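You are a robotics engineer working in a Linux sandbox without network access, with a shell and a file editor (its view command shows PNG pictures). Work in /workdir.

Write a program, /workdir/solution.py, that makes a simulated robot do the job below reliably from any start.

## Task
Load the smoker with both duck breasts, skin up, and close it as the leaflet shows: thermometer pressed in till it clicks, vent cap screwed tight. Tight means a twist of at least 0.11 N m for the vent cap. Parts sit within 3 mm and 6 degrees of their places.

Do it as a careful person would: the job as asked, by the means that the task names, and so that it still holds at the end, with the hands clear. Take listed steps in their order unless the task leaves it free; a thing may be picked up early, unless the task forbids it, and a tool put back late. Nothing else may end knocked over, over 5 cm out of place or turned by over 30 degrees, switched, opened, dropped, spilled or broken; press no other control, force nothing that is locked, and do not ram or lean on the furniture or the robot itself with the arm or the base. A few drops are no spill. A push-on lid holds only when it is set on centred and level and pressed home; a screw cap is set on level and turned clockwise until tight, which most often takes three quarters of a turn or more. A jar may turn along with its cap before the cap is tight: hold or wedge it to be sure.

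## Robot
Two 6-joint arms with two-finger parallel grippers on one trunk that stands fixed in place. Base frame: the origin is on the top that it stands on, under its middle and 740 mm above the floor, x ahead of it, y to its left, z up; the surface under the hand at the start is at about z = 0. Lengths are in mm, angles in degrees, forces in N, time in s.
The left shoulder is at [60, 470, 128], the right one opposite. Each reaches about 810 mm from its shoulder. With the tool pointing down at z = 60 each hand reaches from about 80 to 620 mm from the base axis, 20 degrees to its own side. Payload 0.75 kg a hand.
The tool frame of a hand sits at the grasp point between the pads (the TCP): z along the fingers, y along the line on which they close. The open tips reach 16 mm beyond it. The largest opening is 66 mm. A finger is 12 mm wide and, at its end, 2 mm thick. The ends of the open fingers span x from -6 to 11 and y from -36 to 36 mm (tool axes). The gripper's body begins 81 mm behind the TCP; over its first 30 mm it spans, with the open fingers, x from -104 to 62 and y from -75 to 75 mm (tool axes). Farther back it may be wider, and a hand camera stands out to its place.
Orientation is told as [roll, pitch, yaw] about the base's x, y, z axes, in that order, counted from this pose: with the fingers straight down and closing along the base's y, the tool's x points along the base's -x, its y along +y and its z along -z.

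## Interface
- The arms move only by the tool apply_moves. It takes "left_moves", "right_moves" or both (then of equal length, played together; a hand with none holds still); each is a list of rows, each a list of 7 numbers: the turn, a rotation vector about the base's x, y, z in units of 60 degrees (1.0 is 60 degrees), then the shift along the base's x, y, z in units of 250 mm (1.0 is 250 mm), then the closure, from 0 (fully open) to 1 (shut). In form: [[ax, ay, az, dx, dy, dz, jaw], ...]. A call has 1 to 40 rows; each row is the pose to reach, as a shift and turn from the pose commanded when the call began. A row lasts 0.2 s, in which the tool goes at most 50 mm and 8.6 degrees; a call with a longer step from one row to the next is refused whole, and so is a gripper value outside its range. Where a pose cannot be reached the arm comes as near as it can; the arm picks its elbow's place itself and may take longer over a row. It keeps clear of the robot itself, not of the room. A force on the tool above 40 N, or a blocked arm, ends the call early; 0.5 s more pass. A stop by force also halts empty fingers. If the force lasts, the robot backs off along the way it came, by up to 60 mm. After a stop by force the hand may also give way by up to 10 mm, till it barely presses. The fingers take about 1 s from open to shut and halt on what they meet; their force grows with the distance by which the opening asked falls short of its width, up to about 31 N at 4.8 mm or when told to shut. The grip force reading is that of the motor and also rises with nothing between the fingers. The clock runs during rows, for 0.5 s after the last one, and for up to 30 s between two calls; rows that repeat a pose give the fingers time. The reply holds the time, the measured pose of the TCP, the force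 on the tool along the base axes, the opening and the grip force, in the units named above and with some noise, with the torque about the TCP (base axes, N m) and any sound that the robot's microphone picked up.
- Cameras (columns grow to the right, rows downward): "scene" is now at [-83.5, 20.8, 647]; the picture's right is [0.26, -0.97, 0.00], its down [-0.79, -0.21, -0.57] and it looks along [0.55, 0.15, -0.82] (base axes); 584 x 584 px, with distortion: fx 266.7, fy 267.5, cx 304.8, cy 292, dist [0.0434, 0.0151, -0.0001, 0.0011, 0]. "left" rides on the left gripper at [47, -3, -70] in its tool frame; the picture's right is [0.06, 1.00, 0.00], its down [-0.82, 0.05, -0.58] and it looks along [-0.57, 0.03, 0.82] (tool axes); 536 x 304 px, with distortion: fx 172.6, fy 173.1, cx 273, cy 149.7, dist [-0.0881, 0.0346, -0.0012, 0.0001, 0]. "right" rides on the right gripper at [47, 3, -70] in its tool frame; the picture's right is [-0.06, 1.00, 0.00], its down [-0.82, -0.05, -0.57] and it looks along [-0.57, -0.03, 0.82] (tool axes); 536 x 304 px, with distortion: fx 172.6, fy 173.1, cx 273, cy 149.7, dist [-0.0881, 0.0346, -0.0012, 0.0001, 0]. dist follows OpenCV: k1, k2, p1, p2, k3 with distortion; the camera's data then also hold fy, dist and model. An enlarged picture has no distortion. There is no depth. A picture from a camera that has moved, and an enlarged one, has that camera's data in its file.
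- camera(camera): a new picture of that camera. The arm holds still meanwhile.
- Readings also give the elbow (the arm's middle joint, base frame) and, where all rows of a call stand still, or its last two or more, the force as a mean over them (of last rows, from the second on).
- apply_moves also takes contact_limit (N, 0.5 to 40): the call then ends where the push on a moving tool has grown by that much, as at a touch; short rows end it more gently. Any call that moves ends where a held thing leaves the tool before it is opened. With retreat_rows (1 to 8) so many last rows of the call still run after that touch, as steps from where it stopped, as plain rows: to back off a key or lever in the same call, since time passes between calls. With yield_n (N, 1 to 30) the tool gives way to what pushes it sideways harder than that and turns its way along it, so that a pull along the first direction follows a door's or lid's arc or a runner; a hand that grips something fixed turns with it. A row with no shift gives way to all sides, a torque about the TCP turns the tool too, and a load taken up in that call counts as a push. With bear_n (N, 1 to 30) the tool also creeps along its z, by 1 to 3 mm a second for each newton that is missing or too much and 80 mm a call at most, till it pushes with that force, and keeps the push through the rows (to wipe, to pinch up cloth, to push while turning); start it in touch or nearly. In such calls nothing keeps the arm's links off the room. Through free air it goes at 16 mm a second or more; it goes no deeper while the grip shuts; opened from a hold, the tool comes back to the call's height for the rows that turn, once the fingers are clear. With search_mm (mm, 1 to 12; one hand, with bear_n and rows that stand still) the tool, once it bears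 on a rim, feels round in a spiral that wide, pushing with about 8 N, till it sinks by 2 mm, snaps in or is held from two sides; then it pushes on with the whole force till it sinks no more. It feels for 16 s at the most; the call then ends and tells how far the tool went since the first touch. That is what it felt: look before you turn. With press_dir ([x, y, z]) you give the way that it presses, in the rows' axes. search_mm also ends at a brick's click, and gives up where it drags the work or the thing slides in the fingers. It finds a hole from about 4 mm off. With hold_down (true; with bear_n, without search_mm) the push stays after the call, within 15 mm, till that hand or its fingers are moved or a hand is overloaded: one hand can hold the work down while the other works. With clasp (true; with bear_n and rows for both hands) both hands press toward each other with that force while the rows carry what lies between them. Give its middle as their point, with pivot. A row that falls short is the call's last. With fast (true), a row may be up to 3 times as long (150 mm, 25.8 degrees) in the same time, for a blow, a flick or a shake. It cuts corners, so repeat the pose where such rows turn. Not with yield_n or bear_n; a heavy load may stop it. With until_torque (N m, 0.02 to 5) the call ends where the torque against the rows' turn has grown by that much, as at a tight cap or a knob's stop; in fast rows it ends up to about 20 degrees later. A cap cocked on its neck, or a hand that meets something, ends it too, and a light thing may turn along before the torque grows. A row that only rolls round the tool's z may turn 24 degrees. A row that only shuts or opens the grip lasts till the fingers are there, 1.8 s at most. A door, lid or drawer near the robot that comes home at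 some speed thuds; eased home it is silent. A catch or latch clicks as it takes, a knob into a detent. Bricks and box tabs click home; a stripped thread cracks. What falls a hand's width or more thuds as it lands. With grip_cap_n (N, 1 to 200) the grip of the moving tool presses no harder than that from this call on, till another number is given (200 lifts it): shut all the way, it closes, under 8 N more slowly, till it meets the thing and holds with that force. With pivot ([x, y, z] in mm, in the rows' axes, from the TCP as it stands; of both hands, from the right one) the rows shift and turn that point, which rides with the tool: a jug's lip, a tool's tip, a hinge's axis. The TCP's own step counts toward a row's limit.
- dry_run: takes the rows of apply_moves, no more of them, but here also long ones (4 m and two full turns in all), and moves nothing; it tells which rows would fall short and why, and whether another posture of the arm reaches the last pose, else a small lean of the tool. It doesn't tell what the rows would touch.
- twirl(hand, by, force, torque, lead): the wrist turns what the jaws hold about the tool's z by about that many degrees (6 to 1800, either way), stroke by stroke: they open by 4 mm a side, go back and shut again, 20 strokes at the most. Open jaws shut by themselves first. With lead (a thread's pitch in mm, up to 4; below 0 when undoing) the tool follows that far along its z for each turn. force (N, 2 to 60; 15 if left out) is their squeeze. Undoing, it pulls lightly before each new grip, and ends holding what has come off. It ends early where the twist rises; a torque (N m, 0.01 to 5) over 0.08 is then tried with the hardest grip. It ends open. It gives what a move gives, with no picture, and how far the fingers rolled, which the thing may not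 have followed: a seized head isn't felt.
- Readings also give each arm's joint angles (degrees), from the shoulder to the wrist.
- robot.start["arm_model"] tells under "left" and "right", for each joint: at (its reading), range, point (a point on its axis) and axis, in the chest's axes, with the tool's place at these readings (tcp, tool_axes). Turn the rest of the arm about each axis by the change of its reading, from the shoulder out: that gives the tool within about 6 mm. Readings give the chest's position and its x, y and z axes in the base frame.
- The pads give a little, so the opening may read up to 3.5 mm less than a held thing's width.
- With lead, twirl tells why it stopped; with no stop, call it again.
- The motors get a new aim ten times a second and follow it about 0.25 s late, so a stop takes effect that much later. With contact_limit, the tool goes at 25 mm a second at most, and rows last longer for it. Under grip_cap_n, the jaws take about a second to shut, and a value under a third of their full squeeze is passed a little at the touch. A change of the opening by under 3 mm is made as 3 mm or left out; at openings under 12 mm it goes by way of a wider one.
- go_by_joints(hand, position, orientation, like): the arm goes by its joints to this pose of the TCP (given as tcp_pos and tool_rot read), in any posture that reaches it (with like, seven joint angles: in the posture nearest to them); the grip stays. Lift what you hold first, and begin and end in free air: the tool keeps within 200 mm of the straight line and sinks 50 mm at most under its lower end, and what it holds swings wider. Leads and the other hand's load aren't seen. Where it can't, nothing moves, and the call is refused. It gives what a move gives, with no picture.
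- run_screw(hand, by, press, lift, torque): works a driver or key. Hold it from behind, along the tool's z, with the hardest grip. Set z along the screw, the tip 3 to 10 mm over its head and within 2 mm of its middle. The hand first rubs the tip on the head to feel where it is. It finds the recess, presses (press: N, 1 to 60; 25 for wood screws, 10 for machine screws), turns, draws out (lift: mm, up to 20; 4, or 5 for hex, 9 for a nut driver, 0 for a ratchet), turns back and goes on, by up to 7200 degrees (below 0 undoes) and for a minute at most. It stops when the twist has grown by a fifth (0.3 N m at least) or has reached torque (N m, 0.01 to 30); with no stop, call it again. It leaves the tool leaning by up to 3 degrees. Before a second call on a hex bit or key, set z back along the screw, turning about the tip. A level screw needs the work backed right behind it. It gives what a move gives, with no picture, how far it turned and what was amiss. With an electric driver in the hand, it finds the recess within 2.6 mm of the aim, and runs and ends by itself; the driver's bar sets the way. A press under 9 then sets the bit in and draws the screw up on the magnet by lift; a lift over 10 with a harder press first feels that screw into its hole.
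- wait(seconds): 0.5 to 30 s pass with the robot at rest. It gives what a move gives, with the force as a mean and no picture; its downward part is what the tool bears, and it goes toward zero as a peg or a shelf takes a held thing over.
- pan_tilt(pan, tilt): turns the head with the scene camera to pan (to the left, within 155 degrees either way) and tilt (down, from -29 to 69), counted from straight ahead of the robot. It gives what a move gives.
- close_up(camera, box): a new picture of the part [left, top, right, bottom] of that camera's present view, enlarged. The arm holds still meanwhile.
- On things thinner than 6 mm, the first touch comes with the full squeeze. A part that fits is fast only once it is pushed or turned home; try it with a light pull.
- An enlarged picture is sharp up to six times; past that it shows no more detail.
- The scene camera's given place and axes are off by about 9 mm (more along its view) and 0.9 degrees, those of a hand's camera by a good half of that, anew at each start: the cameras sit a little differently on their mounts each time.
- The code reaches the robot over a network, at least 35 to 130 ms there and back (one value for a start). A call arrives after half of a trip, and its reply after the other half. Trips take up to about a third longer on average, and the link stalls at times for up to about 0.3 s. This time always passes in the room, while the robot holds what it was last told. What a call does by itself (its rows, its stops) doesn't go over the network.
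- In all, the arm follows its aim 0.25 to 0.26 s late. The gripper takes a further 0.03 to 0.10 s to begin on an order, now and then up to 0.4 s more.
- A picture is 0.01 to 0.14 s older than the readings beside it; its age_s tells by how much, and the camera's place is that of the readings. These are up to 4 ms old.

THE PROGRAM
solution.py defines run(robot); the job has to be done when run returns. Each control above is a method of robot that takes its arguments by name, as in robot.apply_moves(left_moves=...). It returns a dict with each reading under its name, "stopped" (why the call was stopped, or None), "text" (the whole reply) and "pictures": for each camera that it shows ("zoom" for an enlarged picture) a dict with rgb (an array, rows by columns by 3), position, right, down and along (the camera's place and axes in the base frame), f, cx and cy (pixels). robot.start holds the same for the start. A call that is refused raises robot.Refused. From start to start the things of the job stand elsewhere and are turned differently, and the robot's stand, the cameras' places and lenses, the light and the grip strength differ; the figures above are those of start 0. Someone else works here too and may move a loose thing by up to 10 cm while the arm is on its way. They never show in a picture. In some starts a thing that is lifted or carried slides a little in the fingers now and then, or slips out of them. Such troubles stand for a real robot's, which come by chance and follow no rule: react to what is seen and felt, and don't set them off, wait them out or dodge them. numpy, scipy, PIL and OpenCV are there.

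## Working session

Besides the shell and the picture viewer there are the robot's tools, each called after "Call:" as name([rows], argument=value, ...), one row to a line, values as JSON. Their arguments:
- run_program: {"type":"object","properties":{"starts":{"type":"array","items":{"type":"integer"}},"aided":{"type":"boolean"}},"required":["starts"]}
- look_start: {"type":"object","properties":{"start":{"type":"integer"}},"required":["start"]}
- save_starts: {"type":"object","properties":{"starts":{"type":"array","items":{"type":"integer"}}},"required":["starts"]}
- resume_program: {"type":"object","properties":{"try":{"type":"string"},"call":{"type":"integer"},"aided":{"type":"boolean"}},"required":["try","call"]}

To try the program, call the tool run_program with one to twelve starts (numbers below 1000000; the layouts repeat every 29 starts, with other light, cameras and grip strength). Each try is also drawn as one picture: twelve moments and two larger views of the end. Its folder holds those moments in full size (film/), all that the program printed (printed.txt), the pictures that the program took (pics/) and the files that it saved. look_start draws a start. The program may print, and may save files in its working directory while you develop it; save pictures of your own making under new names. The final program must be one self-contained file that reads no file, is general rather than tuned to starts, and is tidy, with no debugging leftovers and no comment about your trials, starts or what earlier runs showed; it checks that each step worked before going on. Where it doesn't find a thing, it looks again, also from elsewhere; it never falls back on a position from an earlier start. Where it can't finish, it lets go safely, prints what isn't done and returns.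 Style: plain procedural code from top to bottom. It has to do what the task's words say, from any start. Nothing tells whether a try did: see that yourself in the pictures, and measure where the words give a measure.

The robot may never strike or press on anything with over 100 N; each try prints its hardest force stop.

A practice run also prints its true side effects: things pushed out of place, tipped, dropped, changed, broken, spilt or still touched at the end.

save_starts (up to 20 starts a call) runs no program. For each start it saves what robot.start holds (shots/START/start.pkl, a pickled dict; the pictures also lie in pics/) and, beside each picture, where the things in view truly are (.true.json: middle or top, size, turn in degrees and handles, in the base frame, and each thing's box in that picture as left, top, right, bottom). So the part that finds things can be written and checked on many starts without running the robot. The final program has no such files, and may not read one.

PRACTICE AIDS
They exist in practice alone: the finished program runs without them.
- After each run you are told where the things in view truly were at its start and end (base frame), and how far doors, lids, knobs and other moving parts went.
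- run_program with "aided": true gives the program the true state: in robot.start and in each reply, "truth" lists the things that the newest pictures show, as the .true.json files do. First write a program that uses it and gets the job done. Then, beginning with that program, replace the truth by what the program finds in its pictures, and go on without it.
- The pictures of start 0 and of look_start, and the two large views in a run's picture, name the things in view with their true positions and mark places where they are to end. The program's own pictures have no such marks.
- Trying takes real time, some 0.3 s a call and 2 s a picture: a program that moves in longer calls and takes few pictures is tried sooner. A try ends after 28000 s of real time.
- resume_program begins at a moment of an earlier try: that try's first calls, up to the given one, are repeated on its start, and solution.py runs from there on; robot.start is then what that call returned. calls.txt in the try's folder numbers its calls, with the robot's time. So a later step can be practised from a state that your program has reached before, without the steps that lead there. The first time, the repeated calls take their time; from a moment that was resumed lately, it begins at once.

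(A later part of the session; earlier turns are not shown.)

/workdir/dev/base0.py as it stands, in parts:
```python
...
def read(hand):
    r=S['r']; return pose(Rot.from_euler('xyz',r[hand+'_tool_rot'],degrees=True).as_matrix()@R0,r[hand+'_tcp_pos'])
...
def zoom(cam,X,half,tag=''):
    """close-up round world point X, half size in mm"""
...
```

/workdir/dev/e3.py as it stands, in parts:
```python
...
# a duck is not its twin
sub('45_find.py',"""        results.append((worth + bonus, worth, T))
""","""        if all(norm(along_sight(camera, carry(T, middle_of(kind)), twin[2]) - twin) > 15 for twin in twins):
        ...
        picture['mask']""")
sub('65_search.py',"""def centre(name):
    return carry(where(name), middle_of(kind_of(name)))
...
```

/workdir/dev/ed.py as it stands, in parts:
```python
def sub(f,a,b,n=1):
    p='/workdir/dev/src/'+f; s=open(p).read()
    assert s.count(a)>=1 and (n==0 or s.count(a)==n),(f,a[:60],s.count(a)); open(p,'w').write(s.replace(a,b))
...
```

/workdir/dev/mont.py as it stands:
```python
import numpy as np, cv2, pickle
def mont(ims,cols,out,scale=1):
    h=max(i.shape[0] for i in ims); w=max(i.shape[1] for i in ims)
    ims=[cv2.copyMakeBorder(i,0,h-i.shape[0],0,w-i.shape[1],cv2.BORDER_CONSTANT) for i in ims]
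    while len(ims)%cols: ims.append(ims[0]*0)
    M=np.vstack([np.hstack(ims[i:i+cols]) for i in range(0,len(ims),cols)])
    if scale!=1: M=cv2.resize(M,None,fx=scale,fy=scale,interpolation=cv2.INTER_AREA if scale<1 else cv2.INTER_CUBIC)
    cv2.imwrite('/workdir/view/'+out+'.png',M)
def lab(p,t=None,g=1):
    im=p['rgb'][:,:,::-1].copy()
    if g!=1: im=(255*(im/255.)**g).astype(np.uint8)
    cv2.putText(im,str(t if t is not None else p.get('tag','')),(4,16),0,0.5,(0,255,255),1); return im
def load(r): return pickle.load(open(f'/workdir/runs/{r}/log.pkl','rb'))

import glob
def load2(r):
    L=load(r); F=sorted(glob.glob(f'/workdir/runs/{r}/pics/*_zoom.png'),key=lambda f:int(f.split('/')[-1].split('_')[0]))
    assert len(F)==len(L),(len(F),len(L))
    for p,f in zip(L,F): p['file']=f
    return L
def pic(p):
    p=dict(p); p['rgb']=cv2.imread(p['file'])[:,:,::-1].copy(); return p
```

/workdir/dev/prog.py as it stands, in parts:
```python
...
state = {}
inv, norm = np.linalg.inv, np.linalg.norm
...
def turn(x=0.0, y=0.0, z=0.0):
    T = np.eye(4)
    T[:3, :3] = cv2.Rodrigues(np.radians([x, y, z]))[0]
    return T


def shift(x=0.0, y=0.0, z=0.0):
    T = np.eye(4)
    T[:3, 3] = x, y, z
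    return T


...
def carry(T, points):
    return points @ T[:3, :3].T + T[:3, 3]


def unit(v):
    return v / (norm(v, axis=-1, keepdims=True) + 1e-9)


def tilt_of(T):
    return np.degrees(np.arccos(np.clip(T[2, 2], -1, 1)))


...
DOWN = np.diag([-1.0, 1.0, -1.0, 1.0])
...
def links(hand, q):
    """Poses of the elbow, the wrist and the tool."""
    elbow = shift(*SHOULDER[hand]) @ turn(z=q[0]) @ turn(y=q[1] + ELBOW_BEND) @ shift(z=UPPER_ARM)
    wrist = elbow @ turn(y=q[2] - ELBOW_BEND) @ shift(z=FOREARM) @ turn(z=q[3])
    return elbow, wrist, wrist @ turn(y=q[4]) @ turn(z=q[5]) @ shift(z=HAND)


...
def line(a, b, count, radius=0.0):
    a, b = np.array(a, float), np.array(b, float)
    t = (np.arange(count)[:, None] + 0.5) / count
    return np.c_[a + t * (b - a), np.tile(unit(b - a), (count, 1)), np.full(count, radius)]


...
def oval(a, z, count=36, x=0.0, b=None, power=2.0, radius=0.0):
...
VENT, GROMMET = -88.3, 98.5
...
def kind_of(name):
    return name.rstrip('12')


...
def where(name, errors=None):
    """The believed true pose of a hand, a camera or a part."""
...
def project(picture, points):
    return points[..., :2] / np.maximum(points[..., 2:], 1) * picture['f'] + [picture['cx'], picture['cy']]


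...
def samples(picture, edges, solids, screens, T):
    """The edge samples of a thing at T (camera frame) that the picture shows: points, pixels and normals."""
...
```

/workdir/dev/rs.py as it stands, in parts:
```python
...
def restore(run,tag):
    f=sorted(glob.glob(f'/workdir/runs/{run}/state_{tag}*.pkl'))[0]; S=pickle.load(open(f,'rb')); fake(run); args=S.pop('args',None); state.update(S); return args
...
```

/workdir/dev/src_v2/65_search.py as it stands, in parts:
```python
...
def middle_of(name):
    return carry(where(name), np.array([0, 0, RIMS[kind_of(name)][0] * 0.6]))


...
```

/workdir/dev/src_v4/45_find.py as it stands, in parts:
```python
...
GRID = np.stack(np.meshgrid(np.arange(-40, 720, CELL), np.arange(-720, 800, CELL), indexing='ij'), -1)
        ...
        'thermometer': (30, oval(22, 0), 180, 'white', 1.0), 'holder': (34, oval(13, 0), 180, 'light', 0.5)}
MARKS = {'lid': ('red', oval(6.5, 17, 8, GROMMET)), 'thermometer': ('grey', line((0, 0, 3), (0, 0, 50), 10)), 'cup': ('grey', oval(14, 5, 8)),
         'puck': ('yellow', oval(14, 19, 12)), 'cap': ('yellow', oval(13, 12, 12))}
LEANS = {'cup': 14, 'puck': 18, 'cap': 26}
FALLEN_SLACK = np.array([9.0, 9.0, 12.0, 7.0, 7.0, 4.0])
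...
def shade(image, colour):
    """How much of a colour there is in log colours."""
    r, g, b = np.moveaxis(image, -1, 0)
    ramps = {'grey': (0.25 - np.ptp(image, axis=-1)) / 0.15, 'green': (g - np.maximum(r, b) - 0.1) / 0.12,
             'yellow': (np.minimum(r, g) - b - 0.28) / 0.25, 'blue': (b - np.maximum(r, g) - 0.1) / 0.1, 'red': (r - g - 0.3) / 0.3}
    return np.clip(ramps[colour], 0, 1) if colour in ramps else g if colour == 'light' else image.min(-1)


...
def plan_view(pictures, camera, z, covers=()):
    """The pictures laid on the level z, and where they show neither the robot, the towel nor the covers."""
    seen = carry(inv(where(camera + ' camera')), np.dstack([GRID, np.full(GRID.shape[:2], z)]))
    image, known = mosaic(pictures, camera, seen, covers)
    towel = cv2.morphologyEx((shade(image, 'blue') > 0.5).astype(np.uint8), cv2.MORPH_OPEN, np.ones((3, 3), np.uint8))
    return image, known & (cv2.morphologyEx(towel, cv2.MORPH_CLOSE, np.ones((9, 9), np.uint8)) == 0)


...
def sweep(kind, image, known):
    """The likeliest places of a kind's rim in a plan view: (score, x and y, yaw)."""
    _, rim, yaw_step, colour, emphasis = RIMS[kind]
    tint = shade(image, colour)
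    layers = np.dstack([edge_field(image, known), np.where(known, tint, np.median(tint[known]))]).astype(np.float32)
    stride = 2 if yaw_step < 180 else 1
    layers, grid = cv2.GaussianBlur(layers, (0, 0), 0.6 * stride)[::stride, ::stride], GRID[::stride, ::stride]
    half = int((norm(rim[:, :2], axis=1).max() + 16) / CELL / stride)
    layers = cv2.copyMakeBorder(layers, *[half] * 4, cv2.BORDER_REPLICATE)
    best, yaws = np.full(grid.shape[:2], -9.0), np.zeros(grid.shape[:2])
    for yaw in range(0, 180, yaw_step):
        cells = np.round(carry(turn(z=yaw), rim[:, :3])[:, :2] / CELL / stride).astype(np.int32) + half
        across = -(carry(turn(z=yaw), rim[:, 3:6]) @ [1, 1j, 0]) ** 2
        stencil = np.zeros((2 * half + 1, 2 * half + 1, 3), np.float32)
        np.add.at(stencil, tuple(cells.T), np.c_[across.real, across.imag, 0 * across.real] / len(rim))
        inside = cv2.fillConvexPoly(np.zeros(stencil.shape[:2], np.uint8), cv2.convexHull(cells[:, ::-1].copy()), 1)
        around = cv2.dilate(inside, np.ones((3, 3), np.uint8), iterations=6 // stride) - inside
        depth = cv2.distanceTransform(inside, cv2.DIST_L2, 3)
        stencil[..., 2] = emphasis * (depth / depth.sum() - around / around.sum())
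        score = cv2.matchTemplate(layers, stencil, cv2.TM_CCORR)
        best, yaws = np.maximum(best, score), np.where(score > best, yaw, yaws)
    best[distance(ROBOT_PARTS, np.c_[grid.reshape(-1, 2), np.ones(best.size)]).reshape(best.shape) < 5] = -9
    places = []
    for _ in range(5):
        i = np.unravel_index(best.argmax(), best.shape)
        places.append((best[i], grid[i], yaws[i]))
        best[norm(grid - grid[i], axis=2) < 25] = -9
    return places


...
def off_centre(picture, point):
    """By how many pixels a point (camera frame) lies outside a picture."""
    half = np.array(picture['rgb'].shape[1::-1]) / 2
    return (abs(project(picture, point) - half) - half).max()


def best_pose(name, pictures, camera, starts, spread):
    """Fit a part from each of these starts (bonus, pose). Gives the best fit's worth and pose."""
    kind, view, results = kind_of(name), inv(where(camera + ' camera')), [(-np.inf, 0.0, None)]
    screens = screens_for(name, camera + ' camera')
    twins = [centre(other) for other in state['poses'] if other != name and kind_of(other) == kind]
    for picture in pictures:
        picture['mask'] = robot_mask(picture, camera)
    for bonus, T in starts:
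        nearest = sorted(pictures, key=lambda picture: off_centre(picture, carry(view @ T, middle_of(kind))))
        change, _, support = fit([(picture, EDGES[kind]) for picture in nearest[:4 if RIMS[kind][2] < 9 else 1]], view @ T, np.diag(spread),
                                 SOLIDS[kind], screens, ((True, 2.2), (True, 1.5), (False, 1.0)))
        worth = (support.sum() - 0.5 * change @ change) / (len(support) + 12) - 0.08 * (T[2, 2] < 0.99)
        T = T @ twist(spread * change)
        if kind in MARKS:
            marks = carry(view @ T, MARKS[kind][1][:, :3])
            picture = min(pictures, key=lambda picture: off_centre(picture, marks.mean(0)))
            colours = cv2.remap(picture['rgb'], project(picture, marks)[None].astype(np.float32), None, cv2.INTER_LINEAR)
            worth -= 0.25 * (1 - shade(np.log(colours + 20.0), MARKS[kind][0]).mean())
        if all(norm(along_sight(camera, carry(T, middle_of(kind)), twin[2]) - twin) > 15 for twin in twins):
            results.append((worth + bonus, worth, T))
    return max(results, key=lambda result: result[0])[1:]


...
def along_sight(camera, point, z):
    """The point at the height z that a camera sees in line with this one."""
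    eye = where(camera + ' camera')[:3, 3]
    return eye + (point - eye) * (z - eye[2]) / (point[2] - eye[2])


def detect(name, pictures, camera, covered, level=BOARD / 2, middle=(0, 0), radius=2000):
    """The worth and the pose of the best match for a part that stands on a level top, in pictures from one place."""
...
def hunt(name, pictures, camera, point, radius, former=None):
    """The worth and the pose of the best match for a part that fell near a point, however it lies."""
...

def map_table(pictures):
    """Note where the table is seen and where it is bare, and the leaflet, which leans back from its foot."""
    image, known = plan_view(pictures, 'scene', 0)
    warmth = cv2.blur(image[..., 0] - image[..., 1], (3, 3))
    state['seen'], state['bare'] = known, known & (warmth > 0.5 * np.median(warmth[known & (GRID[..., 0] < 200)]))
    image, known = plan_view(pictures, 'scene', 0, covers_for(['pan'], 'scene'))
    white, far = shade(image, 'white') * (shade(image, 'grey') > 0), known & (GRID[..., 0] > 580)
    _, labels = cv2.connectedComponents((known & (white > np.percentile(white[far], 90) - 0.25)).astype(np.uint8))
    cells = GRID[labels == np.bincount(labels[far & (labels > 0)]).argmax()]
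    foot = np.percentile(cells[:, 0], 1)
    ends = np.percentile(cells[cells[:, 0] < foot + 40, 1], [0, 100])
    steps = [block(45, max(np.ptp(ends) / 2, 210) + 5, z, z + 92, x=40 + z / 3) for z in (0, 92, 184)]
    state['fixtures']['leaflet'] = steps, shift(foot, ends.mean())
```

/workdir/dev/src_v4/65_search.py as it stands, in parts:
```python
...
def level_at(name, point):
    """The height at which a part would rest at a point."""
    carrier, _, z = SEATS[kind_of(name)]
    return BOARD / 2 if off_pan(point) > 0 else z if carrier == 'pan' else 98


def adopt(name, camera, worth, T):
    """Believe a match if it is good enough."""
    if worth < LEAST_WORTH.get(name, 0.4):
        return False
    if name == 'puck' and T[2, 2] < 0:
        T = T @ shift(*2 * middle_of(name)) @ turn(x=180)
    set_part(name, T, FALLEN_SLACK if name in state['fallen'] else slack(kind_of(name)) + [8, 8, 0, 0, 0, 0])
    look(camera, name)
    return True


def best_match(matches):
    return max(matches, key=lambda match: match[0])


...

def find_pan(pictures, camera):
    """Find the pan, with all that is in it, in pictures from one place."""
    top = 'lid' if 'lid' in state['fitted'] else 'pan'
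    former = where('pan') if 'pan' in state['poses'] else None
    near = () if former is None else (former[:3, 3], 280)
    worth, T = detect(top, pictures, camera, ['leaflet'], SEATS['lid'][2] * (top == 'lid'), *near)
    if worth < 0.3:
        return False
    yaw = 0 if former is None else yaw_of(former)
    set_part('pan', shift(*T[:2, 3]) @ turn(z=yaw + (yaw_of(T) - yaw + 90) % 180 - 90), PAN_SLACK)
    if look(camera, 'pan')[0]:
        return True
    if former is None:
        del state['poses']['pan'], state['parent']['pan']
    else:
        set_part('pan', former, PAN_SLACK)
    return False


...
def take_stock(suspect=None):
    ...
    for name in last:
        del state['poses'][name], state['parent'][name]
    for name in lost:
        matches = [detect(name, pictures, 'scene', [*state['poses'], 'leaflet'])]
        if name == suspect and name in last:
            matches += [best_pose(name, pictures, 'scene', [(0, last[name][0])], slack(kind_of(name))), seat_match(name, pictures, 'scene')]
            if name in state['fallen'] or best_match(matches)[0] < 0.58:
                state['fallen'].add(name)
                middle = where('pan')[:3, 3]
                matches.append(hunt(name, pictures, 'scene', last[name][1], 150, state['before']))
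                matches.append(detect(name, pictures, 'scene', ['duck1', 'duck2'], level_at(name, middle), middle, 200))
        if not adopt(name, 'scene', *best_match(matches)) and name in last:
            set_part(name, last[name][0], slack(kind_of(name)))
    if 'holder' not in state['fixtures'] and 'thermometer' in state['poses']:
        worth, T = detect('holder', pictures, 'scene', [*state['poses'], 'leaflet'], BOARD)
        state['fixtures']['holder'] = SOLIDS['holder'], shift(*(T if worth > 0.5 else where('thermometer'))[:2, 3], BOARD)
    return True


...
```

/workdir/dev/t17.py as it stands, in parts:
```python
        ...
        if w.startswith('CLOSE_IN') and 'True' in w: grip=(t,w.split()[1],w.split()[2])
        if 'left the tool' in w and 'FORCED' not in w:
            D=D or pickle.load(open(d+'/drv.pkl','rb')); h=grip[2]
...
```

View /workdir/start0/pics/000_scene.png

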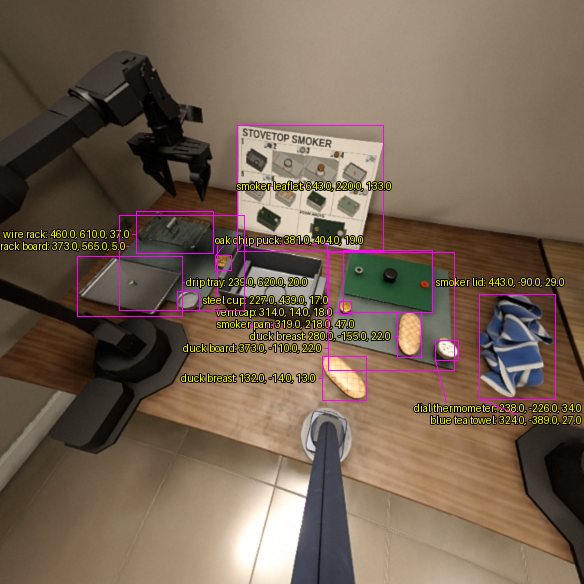

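```bash
cd /workdir/dev; ls; ls ../view | head -50; grep -il 'leaf\|panel' *.py | head
```

```text
__pycache__
a1.py
a2.py
allv.pkl
armerr.pkl
base0.py
build.sh
d_duck.py
d_duck2.py
d_duck3.py
d_duck4.py
d_duck5.py
d_pan.py
d_sec.py
d_tray.py
dims.py
e1.py
e2.py
e3.py
e4.py
ed.py
exp1.py
exp10.py
exp11.py
exp12.py
exp13.py
exp2.py
exp3.py
exp4.py
exp5.py
exp6.py
exp7.py
exp8.py
exp9.py
fit0.py
harness.py
ins.py
lg.py
lg2.py
m_arm.py
m_fing.py
m_pan.py
m_pan2.py
m_pan3.py
m_parts.py
mock.py
mock2.py
mont.py
off.py
ov.py
prog.py
raw.py
rs.py
src
src_v1
src_v2
src_v3
src_v4
sur.py
sv.py
t1.py
t10.py
t11.py
t12.py
t13.py
t14.py
t15.py
t16.py
t17.py
t18.py
t19.py
t2.py
t3.py
t4.py
t5.py
t6.py
t7.py
t8.py
t9.py
t_col.py
t_det.py
t_det2.py
t_ekf.py
t_hunt.py
t_ins.py
t_plan.py
v1.py
v2.py
v_ims.py
v_mask.py
vv.py
a.png
all0.png
all1.png
all2.png
all3.png
b.png
e1.py
off.py
prog.py
t_col.py
t_det.py
```

```bash
cd /workdir; ls runs | head -12; ls runs/001*/pics runs/002*/pics 2>/dev/null | head -60; cat dev/exp1.py | head -40
```

```text
002_start1
004_start0
005_start0
006_start1
006_start18
007_start16
007_start18
007_start21
008_start29
008_start31
008_start33
008_start34
runs/002_start1/pics:
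000_left.json
000_left.png
000_right.json
000_right.png
000_scene.json
000_scene.png
from off import *
def dn(x,y,z,yaw=0,tilt=0): return shift(x,y,z)@turn(z=yaw)@turn(y=-tilt)@DOWN
def run(robot):
    begin(robot); begin_motion(); h='left'
    move(h,[dn(330,100,160,-40)]); q=state['drive'][h]['command']; log=[]
    for a in [*range(0,18),*range(18,-14,-1),*range(-14,12)]:
        c=q+a*np.array([.06,.13,.1,.08,.08,.08]); send(h,[c]); log.append((c,state['q'][h],np.array(state['reply']['left_joint angles'])[[0,1,3,4,5,6]],state['reply']['left_wrist_force']))
    pickle.dump(log,open('log.pkl','wb'))
```

```bash
cd /workdir; ls runs/004_start0/pics runs/005_start0/pics | grep png | tr '\n' ' '; cd dev; python - <<'EOF'
import cv2,glob,numpy as np
fs=sorted(glob.glob('/workdir/runs/00[45]_start0/pics/*zoom.png')); ims=[]
for f in fs[:40]:
    im=cv2.resize(cv2.imread(f),(150,110)); cv2.putText(im,f[16:17]+':'+f.split('/')[-1][:3],(2,12),0,.4,(0,0,255),1); ims.append(im)
while len(ims)%8: ims.append(ims[0]*0)
cv2.imwrite('/workdir/view/a.png',np.vstack([np.hstack(ims[i:i+8]) for i in range(0,len(ims),8)])); print(len(fs))
EOF
```

```text
000_left.png 000_right.png 000_scene.png 001_zoom.png 002_zoom.png 003_zoom.png 004_zoom.png 005_zoom.png 006_zoom.png 007_zoom.png 008_zoom.png 009_zoom.png 000_left.png 000_right.png 000_scene.png 072_left.png 073_zoom.png 074_zoom.png 075_zoom.png 12
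```

View /workdir/view/a.png

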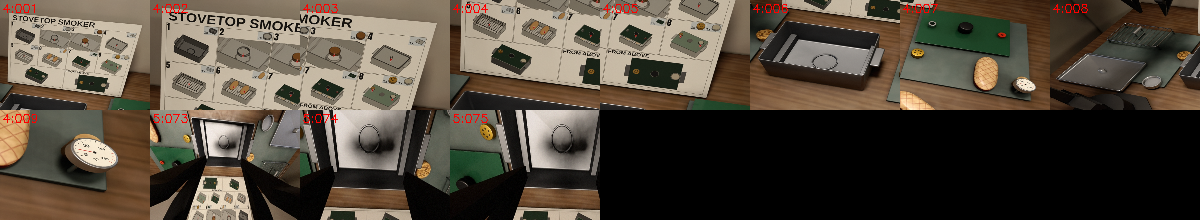

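```bash
cd /workdir/dev; python - <<'EOF'
import cv2,json
im=cv2.imread('/workdir/runs/004_start0/pics/004_zoom.png'); print(im.shape, json.load(open('/workdir/runs/004_start0/pics/004_zoom.json')))
h,w=im.shape[:2]; c=im[0:int(h*.4),int(w*.38):int(w*.75)]
cv2.imwrite('/workdir/view/a.png',cv2.resize(c,None,fx=4,fy=4,interpolation=cv2.INTER_CUBIC))
EOF
```

```text
(584, 584, 3) {'position': [-83.5, 20.8, 647.0], 'right': [0.2618, -0.9651, 0.0], 'down': [-0.7914, -0.2147, -0.5724], 'along': [0.5524, 0.1498, -0.82], 'f': 1736.0, 'cx': 472.2, 'cy': 787.4, 'age_s': 0.028}
```

View /workdir/view/a.png

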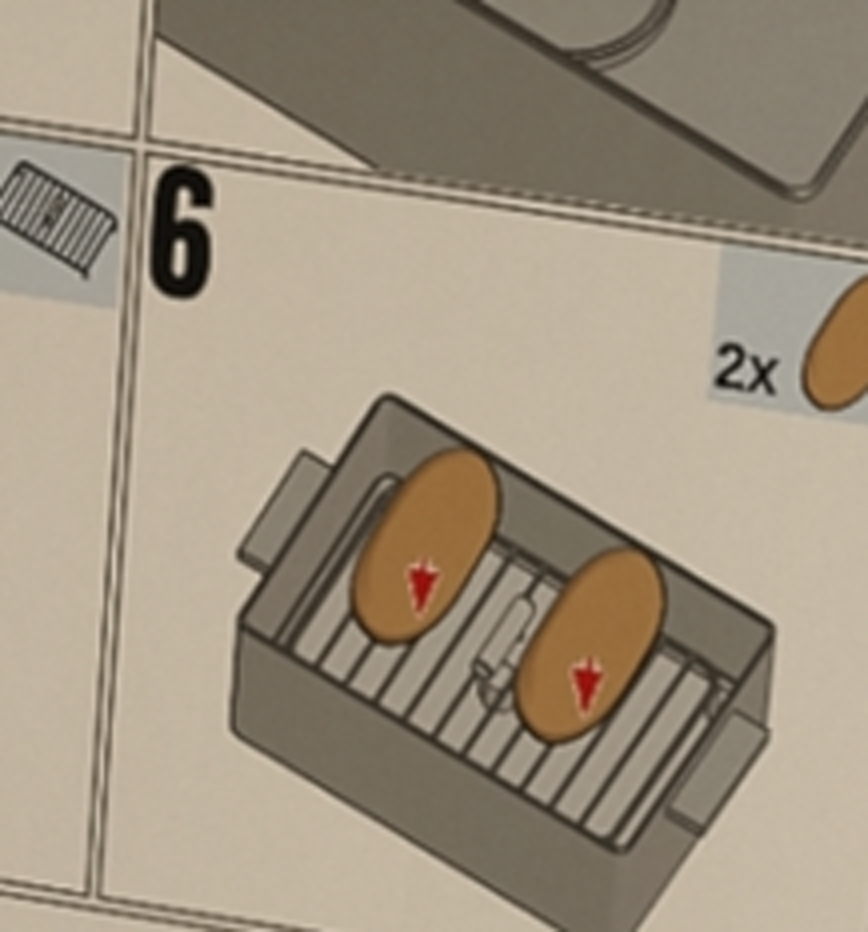

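```bash
cd /workdir/dev; cat > t20.py <<'EOF'
import cv2,numpy as np
from scipy.optimize import least_squares
np.set_printoptions(precision=2,suppress=True)
im=cv2.imread('/workdir/runs/004_start0/pics/004_zoom.png'); h,w=im.shape[:2]
c=cv2.resize(im[0:int(h*.4),int(w*.38):int(w*.75)],None,fx=4,fy=4,interpolation=cv2.INTER_CUBIC)
W=np.float32([(-118.7,81.2),(118.7,81.2),(118.7,-81.2),(-118.7,-81.2)]); px=np.float32([(387,394),(776,627),(623,854),(241,624)])
S=3; g=lambda H:cv2.warpPerspective(c,H@np.array([[1/S,0,-150],[0,-1/S,110],[0,0,1]]),(300*S,220*S),flags=cv2.INTER_CUBIC|cv2.WARP_INVERSE_MAP)
for it in range(4):
    H=cv2.getPerspectiveTransform(W,px); R=g(H); G=R.astype(float).sum(2); L=[]
    for ax,v,rng in((0,-118.7,70),(1,81.2,105),(0,118.7,70),(1,-81.2,105)):
        pts=[]
        for t in np.arange(-rng,rng,2):
            s=np.arange(-4,4.01,1/3); p=np.c_[v+s,t+0*s] if ax==0 else np.c_[t+0*s,v+s]
            y=cv2.remap(G.astype(np.float32),np.float32((p[:,0]+150)*S)[None],np.float32((110-p[:,1])*S)[None],cv2.INTER_LINEAR)[0]
            lvl=min(y[:6].max(),y[-6:].max()); wgt=np.maximum((lvl+y.min())/2-y,0)
            if wgt.sum()>0: pts.append((t,v+(wgt@s)/wgt.sum()))
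        pts=np.array(pts); f=least_squares(lambda k:k[0]*pts[:,0]+k[1]-pts[:,1],[0,v],loss='cauchy',f_scale=.2).x; L.append([1,-f[0],-f[1]] if ax==0 else [-f[0],1,-f[1]])
    C=np.array([np.cross(L[i],L[(i+1)%4]) for i in range(4)]); C=C[:,:2]/C[:,2:]; px=cv2.perspectiveTransform(np.float32(C)[None],H)[0]
print(C)
b=R.astype(float); m=((b[...,2]-b[...,0]>55)).astype(np.uint8); m=cv2.morphologyEx(m,cv2.MORPH_CLOSE,np.ones((15,15),np.uint8))
n,lab,st,cen=cv2.connectedComponentsWithStats(m)
for i in range(1,n):
    if st[i,4]>5000: print(cen[i,0]/S-150,110-cen[i,1]/S,st[i,2:4]/S)
cv2.imwrite('/workdir/view/a.png',R)
EOF
python t20.py
```

```text
[[-118.7   81.2]
 [ 118.7   81.2]
 [ 118.7  -81.2]
 [-118.7  -81.2]]
-57.32617346110118 16.589917979535485 [ 54.33 122.67]
42.91261820030502 16.554231486188783 [ 54.33 122.67]
```

View /workdir/view/a.png

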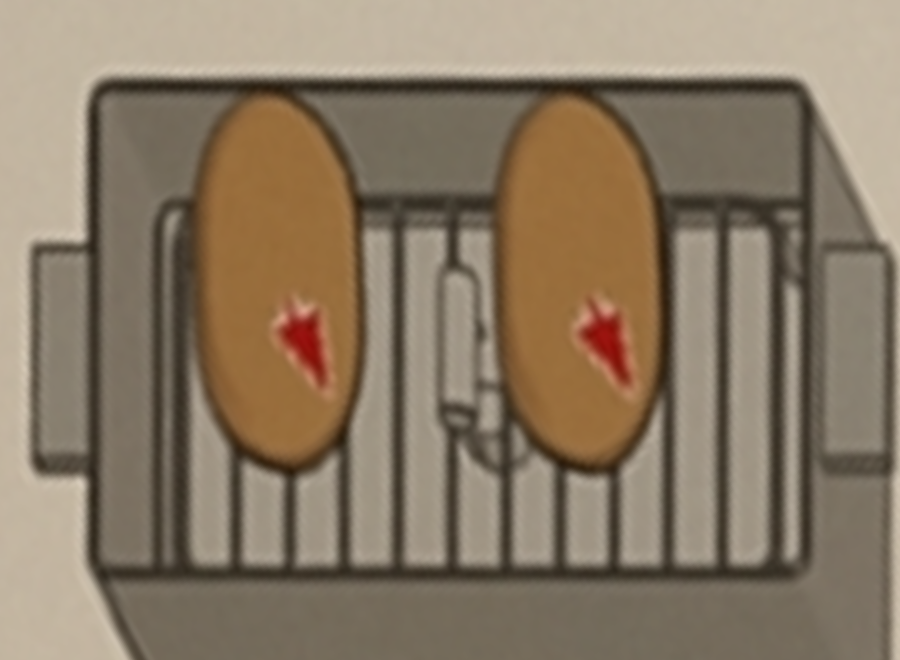

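```bash
cd /workdir/dev; python t16.py '02[567]'; awk -F'[][]' '$2>=60 && $2<=132' ../runs/027_start301/log.txt | grep -v 'detect\|hunt' | cut -c1-120 | tail -52
```

```text
cup 28 true off pct50/90/max [1.  1.4 1.4] | true mean [-0.1  0. ] sd [0.8 0.6] | est err [-0.3 -0. ] [0.7 0.9] | held err [-0.2 -0. ] [0.9 0.8] | yaw 2.6 47.6
puck 27 true off pct50/90/max [1.  2.1 2.9] | true mean [ 0.2 -0.5] sd [0.9 0.9] | est err [-0.9  0.1] [1.1 1.2] | held err [-0.2  0.1] [1.1 1.7] | yaw -0.9 45.6
tray 39 true off pct50/90/max [1.4 2.2 3.2] | true mean [ 0.5 -0.3] sd [1.1 1.1] | est err [-0.1  0. ] [0.6 0.6] | held err [-0.5  0.2] [1.1 1.2] | yaw -0.1 0.5
rack 35 true off pct50/90/max [1.  1.4 3.2] | true mean [-0.2  0. ] sd [0.8 0.8] | est err [ 0.5 -0.1] [0.7 0.7] | held err [0.3 0.1] [0.7 0.7] | yaw -0.2 0.4
duck 61 true off pct50/90/max [1.3 2.3 4.8] | true mean [0. 0.] sd [1.2 1.2] | est err [ 0.2 -0. ] [0.7 0.7] | held err [ 0. -0.] [1.2 1.2] | yaw -2.6 11.6
lid 22 true off pct50/90/max [1.  1.4 1.4] | true mean [ 0.3 -0. ] sd [0.6 0.8] | est err [-0.5 -0.1] [0.8 0.7] | held err [-0.1  0.1] [0.6 0.6] | yaw 0.0 0.2
[109]   see#59 s tray ok q0.60 n41 m0.3 d 0.0 -0.2 -0.0 0.0 -0.0 -0.1
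[109]   off tray 1.6 2.4 0.4 xy 0.7 -1.4 F (11.1, np.float64(0.08))
[115]   see#60 l pan none q0.00 n0 m0.0 d 0.0 0.0 0.0 0.0 0.0 0.0
[115]   see#60 l tray ok q0.55 n67 m0.5 d -0.0 0.2 0.1 0.1 0.0 -0.1
[115]   see#61 s pan ok q0.71 n127 m0.5 d 0.0 -0.1 0.0 -0.1 -0.0 -0.0
[115]   see#61 s tray ok q0.60 n41 m0.5 d 0.1 -0.5 -0.0 -0.0 -0.1 -0.0
[115]   off tray 1.0 2.4 0.5 xy 0.2 -1.0 F (11.9, np.float64(0.08))
[120]   see#62 l pan none q0.00 n0 m0.0 d 0.0 0.0 0.0 0.0 0.0 0.0
[120]   see#62 l tray ok q0.53 n66 m0.6 d -0.1 0.2 0.3 0.1 0.1 -0.1
[120]   see#63 s pan ok q0.70 n127 m0.6 d 0.0 -0.1 -0.0 -0.1 -0.0 0.0
[120]   see#63 s tray ok q0.56 n44 m0.3 d 0.1 0.2 0.0 0.1 -0.0 -0.1
[120]   off tray 0.8 2.5 0.4 xy 0.8 0.2 F (11.1, np.float64(0.08))
[120] PUT tray True cpu 20
[122]   jaw l 28 -> 27.4 F0.0 moved -1.0 1.1 -1.9
[126]   jaw l 66 -> 65.8 F0.2 moved 0.0 0.0 2.7
[126]   see#64 l pan ok q0.56 n68 m1.6 d 3.3 -0.1 2.8 -0.2 -0.6 0.1
[126]   see#64 l tray ok q0.74 n137 m1.2 d -1.2 1.4 1.5 -0.3 0.2 -0.5
[131]   see#65 s pan ok q0.72 n169 m0.4 d 0.0 -0.1 0.1 -0.1 0.0 -0.0
[131]   see#65 s tray ok q0.58 n135 m2.0 d 0.6 0.4 0.9 0.5 -0.2 0.1
[131]   off tray 1.9 2.0 0.4 xy 0.3 1.9 F 
[131]   see#66 s pan ok q0.72 n169 m0.4 d 0.0 -0.1 0.0 -0.1 0.0 -0.0
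[131]   see#66 s tray ok q0.58 n135 m0.8 d 0.5 0.7 0.1 0.1 -0.1 -0.0
[131]   off tray 3.3 0.8 0.5 xy 1.4 3.1 F 
[131] IN_PLACE tray False cpu 20
[131]   off tray 3.3 0.8 0.5 xy 1.4 3.1 F 
[131] SEATED tray left False cpu 20
[131] TRUE tray 1.4 2.9 30.5 yaw -180 tilt 0 | believed 1.4 3.1 31.2 tilt 0
[131]   see#76 s pan ok q0.73 n169 m0.5 d 0.1 -0.1 0.1 -0.0 0.0 -0.0
[131] LOCATE_PAN True cpu 21
[131]   see#77 s lid ok q0.69 n225 m0.2 d -0.1 -0.1 0.1 0.0 0.0 0.0
[131]   see#78 s rack ok q0.62 n242 m0.4 d -0.0 -0.1 -0.1 -0.1 -0.0 0.0
[131]   see#79 s duck1 ok q0.69 n96 m0.3 d 0.4 0.3 0.6 0.1 -0.1 -0.1
[131]   see#80 s duck2 ok q0.69 n96 m0.2 d 0.3 0.3 0.7 0.1 -0.1 -0.1
[131]   see#81 s cup ok q0.80 n118 m0.1 d 0.0 0.0 -0.1 -0.0 -0.0 -0.0
[131]   see#82 s cap ok q0.85 n63 m0.2 d 0.2 -0.2 -0.6 0.0 0.0 0.0
[131]   see#83 s puck ok q0.76 n64 m0.3 d 0.6 0.4 -0.8 0.0 -0.1 0.0
[131]   see#84 s thermometer ok q0.50 n105 m0.1 d -0.1 0.1 0.2 0.0 0.0 0.0
[131]   see#85 s tray ok q0.62 n135 m0.4 d -0.7 -0.9 1.0 0.5 -0.2 -0.1
[131] TAKE_STOCK tray True cpu 24
[131] RECOVER tray True cpu 24
[131] TRUE tray 1.4 2.9 30.5 yaw -180 tilt 0 centre 335.0 20.0 41.0 | believed 0.0 1.8 33.4 tilt 1
[131]   off tray 1.8 3.0 1.1 xy 0.0 1.8 F 
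[131]   see#87 s pan ok q0.73 n169 m0.4 d 0.0 -0.1 0.0 -0.0 0.0 -0.0
[131]   see#87 s tray ok q0.64 n134 m0.4 d -0.3 -0.4 0.7 0.1 0.1 0.0
[131]   off tray 1.5 3.7 1.1 xy -0.3 1.4 F 
[131]   see#88 s pan ok q0.73 n169 m0.4 d 0.0 -0.1 0.0 -0.1 0.0 -0.0
[131]   see#88 s tray ok q0.60 n135 m0.3 d 0.0 -0.2 0.1 0.1 -0.0 -0.0
[131]   off tray 3.7 0.4 0.9 xy 1.6 3.4 F 
[131] IN_PLACE tray False cpu 24
[131]   see#89 s tray ok q0.61 n135 m0.4 d -0.1 0.1 0.1 0.0 -0.0 -0.0
[131] LOCATE tray True cpu 24
[131] PLAN tray left seat lean 8 0.0 0.0 30.4 0 span 512
```

```bash
cd /workdir/dev; cat > t21.py <<'EOF'
# release error in the base frame, against the lines of sight
from off import *
import re,collections
E=collections.defaultdict(list)
for d in sorted(glob.glob('/workdir/runs/%s_*'%sys.argv[1])):
    L=open(d+'/log.txt').read().split('\n'); D=pickle.load(open(d+'/drv.pkl','rb')); V=pickle.load(open(d+'/views.pkl','rb'))
    for i,l in enumerate(L):
        if 'SEATED' in l and kind_of(l.split()[2]) in('tray','rack','duck'):
            n,h=l.split()[2:4]; j=max(k for k in range(i) if 'PUT '+n in L[k]); o=[x for x in L[:j] if ' off '+n in x][-1]; held=np.array(o.split('xy ')[1].split()[:2],float); up=float(o.split()[4]); F=float(o.split('F (')[1].split(',')[0])
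            no=int([x for x in L[:j] if 'see#' in x][-1].split('#')[1].split()[0]); pan=[v for v in V if v['no']<=no and v['name']=='pan'][-1]['W']
            t=int(L[j][1:].split(']')[0]); q=min(D,key=lambda x:abs(x[h][4]-t))[h][1]; tool=links(h,q)[2]
            c=[]
            for x in L[i+1:i+3]:
                if 'TRUE '+n[:4] in x and 'believed ' in x:
                    w=x.split(); t=np.array(w[3:6],float); b=np.array(x.split('believed ')[1].split()[:3],float); c.append((norm(t-b),t,b,int(w[9])))
            if not c: continue
            _,t,b,tilt=min(c,key=lambda e:e[0])
            if tilt>20: continue
            e=pan[:2,:2]@(t[:2]-held); e2=pan[:2,:2]@(t[:2]-b[:2]); s=unit(pan[:2,3]-[-83,21]); s=np.array([s,[-s[1],s[0]]]); tx=unit(tool[:2,0]); tx=np.array([tx,[-tx[1],tx[0]]])
            E[kind_of(n)].append(np.r_[s@e,tx@e,s@e2,tx@(pan[:2,:2]@(b[:2]-held)),up,F,tilt_of(tool@DOWN),np.sign(held[0])*(t[0]-held[0])])
np.set_printoptions(precision=2)
for k,v in E.items():
    v=np.array(v); print(k,len(v),'[true-held sight,across | tool x,y | true-final sight,across | final-held tool x,y | up F lean outward]\n mean',v.mean(0),'\n sd  ',v.std(0),'\n corr with up',np.corrcoef(v.T)[8,:8],'\n corr with F ',np.corrcoef(v.T)[9,:8])
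EOF
python t21.py '02[567]'
```

```text
tray 39 [true-held sight,across | tool x,y | true-final sight,across | final-held tool x,y | up F lean outward]
 mean [ 0.4  -0.28 -0.32 -0.24  0.14  0.03 -0.27 -0.16  1.38 -1.08  6.67  0.17] 
 sd   [1.13 1.08 1.05 1.19 0.63 0.58 0.96 1.12 1.02 4.99 6.54 1.07] 
 corr with up [-0.16  0.22  0.28 -0.04  0.07  0.26  0.24  0.05] 
 corr with F  [ 0.13  0.13 -0.04 -0.18  0.25  0.11  0.06 -0.08]
rack 35 [true-held sight,across | tool x,y | true-final sight,across | final-held tool x,y | up F lean outward]
 mean [-0.3  -0.09 -0.09  0.19 -0.61 -0.   -0.21 -0.28  1.32 -0.2   9.82 -0.09] 
 sd   [0.84 0.58 0.7  0.78 0.72 0.59 0.67 0.55 0.62 3.79 8.9  0.73] 
 corr with up [ 0.3  -0.04 -0.04 -0.21  0.04 -0.35  0.35 -0.52] 
 corr with F  [ 0.14  0.04  0.1  -0.22 -0.08 -0.27  0.35 -0.37]
duck 57 [true-held sight,across | tool x,y | true-final sight,across | final-held tool x,y | up F lean outward]
 mean [-0.26  0.06  0.67  0.09 -0.12  0.03  0.5   0.12  1.93 -2.01 13.08 -0.24] 
 sd   [ 1.32  0.86  0.99  1.06  0.58  0.55  0.74  0.85  0.6   2.33 11.79  1.04] 
 corr with up [ 0.11 -0.05 -0.2  -0.11 -0.03  0.04 -0.13 -0.11] 
 corr with F  [-0.09  0.12 -0.12 -0.02 -0.08  0.08 -0.07  0.1 ]
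```

```bash
cd /workdir/dev; cat > e5.py <<'EOF'
from ed import *
# marks
sub('45_find.py',"""MARKS = {'lid': ('red', oval(6.5, 17, 8, GROMMET)), 'thermometer': ('grey', line((0, 0, 3), (0, 0, 50), 10)), 'cup': ('grey', oval(14, 5, 8)),
         'puck': ('yellow', oval(14, 19, 12)), 'cap': ('yellow', oval(13, 12, 12))}
""","""# Per kind: a colour, the points of the part that show it, and its weight.
MARKS = {'lid': ('red', oval(6.5, 17, 8, GROMMET), 0.25), 'cup': ('grey', oval(14, 5, 12), 0.25),
         'puck': ('yellow', oval(16, 9.5, 24), 0.45), 'cap': ('yellow', oval(12.5, 10, 16), 0.45),
         'thermometer': ('steel', np.vstack([line((0, 0, 3), (0, 0, 35), 6), oval(14, 45, 12)]), 0.35)}
""")
sub('45_find.py',"""    return np.clip(ramps[colour], 0, 1) if""","""    ramps['steel'] = np.minimum(ramps['grey'], (g - 4.3) / 0.4)
    return np.clip(ramps[colour], 0, 1) if""")
sub('45_find.py',"""        if kind in MARKS:
            marks = carry(view @ T, MARKS[kind][1][:, :3])
            picture = min(pictures, key=lambda picture: off_centre(picture, marks.mean(0)))
            colours = cv2.remap(picture['rgb'], project(picture, marks)[None].astype(np.float32), None, cv2.INTER_LINEAR)
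            worth -= 0.25 * (1 - shade(np.log(colours + 20.0), MARKS[kind][0]).mean())
""","""        if kind in MARKS:
            worth -= MARKS[kind][2] * (1 - tint(*MARKS[kind][:2], pictures, screens, view @ T))
        if kind == 'duck' and (tint('red', oval(8, 12, 12, b=35), pictures, screens, view @ T) > 0.55) == (T[2, 2] > 0):
            T = flipped(kind, T)
""")
sub('45_find.py',"def best_pose(name,",'''def tint(colour, marks, pictures, screens, T):
    """How much of a colour the pictures show at some points of a part at T (camera frame)."""
    picture = min(pictures, key=lambda picture: off_centre(picture, carry(T, marks[:, :3].mean(0))))
    columns, rows = samples(picture, marks, (), screens, T)[1].round().astype(int).T
    return shade(np.log(picture['rgb'][rows, columns] + 20.0), colour).mean() if len(rows) else 0.5


def flipped(kind, T):
    return T @ shift(*2 * middle_of(kind)) @ turn(y=180)


def best_pose(name,''')
sub('45_find.py',"    tint = shade(image, colour)\n","    hue = shade(image, colour)\n")
sub('45_find.py',"np.where(known, tint, np.median(tint[known]))","np.where(known, hue, np.median(hue[known]))")
sub('45_find.py',"def map_table(",'''def changed_places(pictures, former):
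    """The middles of the largest patches in which the table looks different than in the former pictures."""
    (image, known), (old, was_known) = (plan_view(views, 'scene', 20) for views in (pictures, former))
    change = (image - old) * (known & was_known)[..., None]
    change = norm(cv2.blur(change, (3, 3)) - cv2.blur(change, (75, 75)), axis=2) * (known & was_known)
    patches = cv2.morphologyEx((change > 0.22).astype(np.uint8), cv2.MORPH_OPEN, np.ones((4, 4), np.uint8))
    count, labels = cv2.connectedComponents(cv2.dilate(patches, np.ones((7, 7), np.uint8)))
    cells = sorted((GRID[(labels == i) & (patches > 0)] for i in range(1, count)), key=len, reverse=True)
    return [np.r_[patch.mean(0), 20] for patch in cells[:4] if len(patch) > 25]


def map_table(''')
sub('65_search.py',"""    if name == 'puck' and T[2, 2] < 0:
        T = T @ shift(*2 * middle_of(name)) @ turn(x=180)
""","""    if name == 'puck' and T[2, 2] < 0.5 * T[0, 2]:
        T = flipped(name, T)
""")
sub('65_search.py',"""                middle = where('pan')[:3, 3]
                matches.append(hunt(name, pictures, 'scene', last[name][1], 150, state['before']))
                matches.append(detect(name, pictures, 'scene', ['duck1', 'duck2'], level_at(name, middle), middle, 200))
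""","""                matches += fallen_matches(name, pictures, last[name][1])
""")
sub('65_search.py',"def find_pan(",'''def fallen_matches(name, pictures, point):
    """Matches for a part that fell: round the point where it was lost, wherever the table has changed, and in the pan."""
    areas = [(point, 150)] + [(place, 60) for place in changed_places(pictures, state['before'])]
    middle = where('pan')[:3, 3]
    matches = [hunt(name, pictures, 'scene', *area, state['before']) for area in areas]
    return matches + [detect(name, pictures, 'scene', ['duck1', 'duck2'], level_at(name, middle), middle, 200)]


def find_pan(''')
EOF
python e5.py; ./build.sh; cat > t22.py <<'EOF'
# replay the scene searches after drops
from rs import *
import re
for f in sorted(sum((glob.glob(f'/workdir/runs/{a}/state_hunt_*_scene_*.pkl') for a in sys.argv[1:]),[]),key=lambda f:(f.split('/')[3],int(f.split('_')[-1][:-4]))):
    run=f.split('/')[3]; tag=f.split('state_')[1][:-4]; L=open(f'/workdir/runs/{run}/log.txt').read().split('\n'); n=tag.split('_')[1]; no=tag.split('_')[-1]
    i=next(k for k,l in enumerate(L) if f'hunt {n} scene #{no} ' in l); prev=[l for l in L[max(i-25,0):i] if 'left the tool' in l]
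    if not prev: continue
    tr=[np.array(l.split('centre ')[1].split()[:3]+[l.split('tilt ')[1].split()[0]],float) for l in L[i:i+40] if 'TRUE '+n[:4] in l and 'centre' in l][:2]
    if not tr: continue
    n,nos,cam,pt,rad,former=restore(run,tag+'.'[:0]); pics=[picture(run,k) for k in nos]; state['before']=[picture(run,k) for k in former]; t=time.time()
    pl=changed_places(pics,state['before']); M=fallen_matches(n,pics,pt)
    def err(T): return min((norm(along_sight('scene',carry(T,middle_of(kind_of(n))),x[2])-x[:3]),x[3]) for x in tr) if T is not None else (999,0)
    b=best_match(M); print(run[-3:],n[:5],'true tilt %d'%err(b[1])[1],'BEST %.2f e%.0f t%.0f'%(b[0],err(b[1])[0],tilt_of(b[1])),'|',' '.join('%.2f/%.0f'%(w,err(T)[0]) for w,T in M),'| blob',[int(min(norm(along_sight('scene',p,x[2])-x[:3]) for x in tr)) for p in pl],'%.0fs'%(time.time()-t),flush=True)
EOF
timeout 570 python t22.py '027_start29[1347]' 027_start300
```

```text
291 cup true tilt 0 BEST 0.76 e6 t0 | 0.76/6 0.75/6 0.73/6 | blob [23] 5s
291 cup true tilt 0 BEST 0.73 e5 t1 | 0.73/5 0.18/5 0.71/5 0.72/5 | blob [81, 11] 7s
291 puck true tilt 90 BEST 0.30 e2 t46 | 0.30/13 0.29/3 0.30/2 0.30/12 | blob [81, 7] 6s
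291 tray true tilt 0 BEST 0.72 e2 t2 | 0.70/2 0.72/2 0.54/697 0.59/320 0.34/102 0.36/235 | blob [27, 562, 414, 223] 61s
293 lid true tilt 0 BEST 0.77 e4 t1 | 0.77/4 0.76/4 0.76/4 0.14/94 0.26/356 | blob [91, 8, 95] 48s
293 therm true tilt 61 BEST 0.52 e4 t63 | 0.48/4 -0.06/221 0.52/4 0.48/585 | blob [211, 16] 8s
293 therm true tilt 62 BEST 0.47 e570 t5 | 0.27/365 -0.06/100 0.46/959 0.47/570 | blob [96, 947] 8s
293 cap true tilt 90 BEST 0.47 e369 t11 | 0.45/1 0.47/2 0.28/637 -0.04/176 0.37/789 0.47/369 | blob [9, 650, 183, 761] 9s
294 cup true tilt 0 BEST 0.69 e0 t0 | 0.69/0 0.45/242 | blob [] 4s
294 cup true tilt 12 BEST 0.73 e2 t11 | 0.73/2 0.64/2 0.71/2 | blob [26] 5s
294 puck true tilt 0 BEST 0.50 e2 t40 | 0.48/2 0.50/2 0.36/2 0.09/642 0.43/3 | blob [3, 94, 617] 5s
294 puck true tilt 0 BEST 0.51 e2 t0 | 0.51/2 0.50/2 0.49/2 0.14/648 0.42/2 | blob [3, 105, 623] 5s
294 puck true tilt 0 BEST 0.51 e2 t40 | 0.51/2 0.50/2 0.35/2 -0.30/665 -0.04/717 0.44/2 | blob [3, 104, 637, 546] 5s
294 tray true tilt 0 BEST 0.63 e1 t0 | 0.63/1 0.46/148 0.32/152 0.63/2 0.49/2 0.55/421 | blob [397, 371, 92, 122] 45s
297 cup true tilt 0 BEST 0.76 e6 t0 | 0.76/6 0.75/6 0.20/130 0.73/6 | blob [4, 122] 9s
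297 cup true tilt 0 BEST 0.76 e6 t1 | 0.76/6 0.75/6 0.21/134 0.72/6 | blob [4, 124] 8s
297 puck true tilt 0 BEST 0.43 e496 t62 | 0.36/4 0.43/496 0.38/4 0.33/3 | blob [479, 17] 5s
297 puck true tilt 0 BEST 0.44 e490 t62 | 0.39/5 0.36/5 0.44/490 0.38/5 0.34/1 | blob [18, 478, 26] 5s
297 tray true tilt 0 BEST 0.72 e2 t1 | 0.72/2 0.35/188 0.59/2 0.62/2 0.37/200 0.48/386 | blob [370, 97, 120, 343] 49s
300 cup true tilt 171 BEST 0.61 e5 t176 | 0.61/5 0.46/214 0.61/5 0.41/5 | blob [185, 5] 7s
300 cup true tilt 172 BEST 0.61 e5 t177 | 0.61/5 0.46/210 0.59/5 0.39/7 | blob [181, 6] 6s
300 puck true tilt 180 BEST 0.51 e6 t3 | 0.51/6 -0.07/143 0.51/6 0.48/6 | blob [130, 4] 5s
300 puck true tilt 90 BEST 0.35 e5 t91 | 0.28/5 -0.07/237 0.35/5 0.12/58 | blob [221, 8] 5s
300 tray true tilt 5 BEST 0.74 e5 t4 | 0.74/5 0.74/5 0.37/215 0.42/749 0.40/199 | blob [11, 268, 656] 44s
```

```bash
cd /workdir/dev; cat > t23.py <<'EOF'
from rs import *
out=[]
for run,tag in(('027_start293','hunt_thermometer_scene_218'),('027_start297','hunt_puck_scene')):
    n,nos,cam,pt,rad,former=restore(run,tag); A=[picture(run,k) for k in nos]; B=[picture(run,k) for k in former]
    (image, known), (old, was_known) = (plan_view(views, 'scene', 20) for views in (A,B))
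    change = (image - old) * (known & was_known)[..., None]
    change = norm(cv2.blur(change, (3, 3)) - cv2.blur(change, (75, 75)), axis=2) * (known & was_known)
    im=np.clip(np.exp(image)-20,0,255)[::-1,::-1,::-1].astype(np.uint8)*known[::-1,::-1,None]; ch=cv2.cvtColor(np.clip(change*500,0,255).astype(np.uint8)[::-1,::-1],cv2.COLOR_GRAY2BGR)
    out.append(np.hstack([im,ch]))
cv2.imwrite('/workdir/view/a.png',cv2.resize(np.vstack(out),None,fx=.8,fy=.8,interpolation=cv2.INTER_AREA))
EOF
python t23.py
```

```text
(no output)
```

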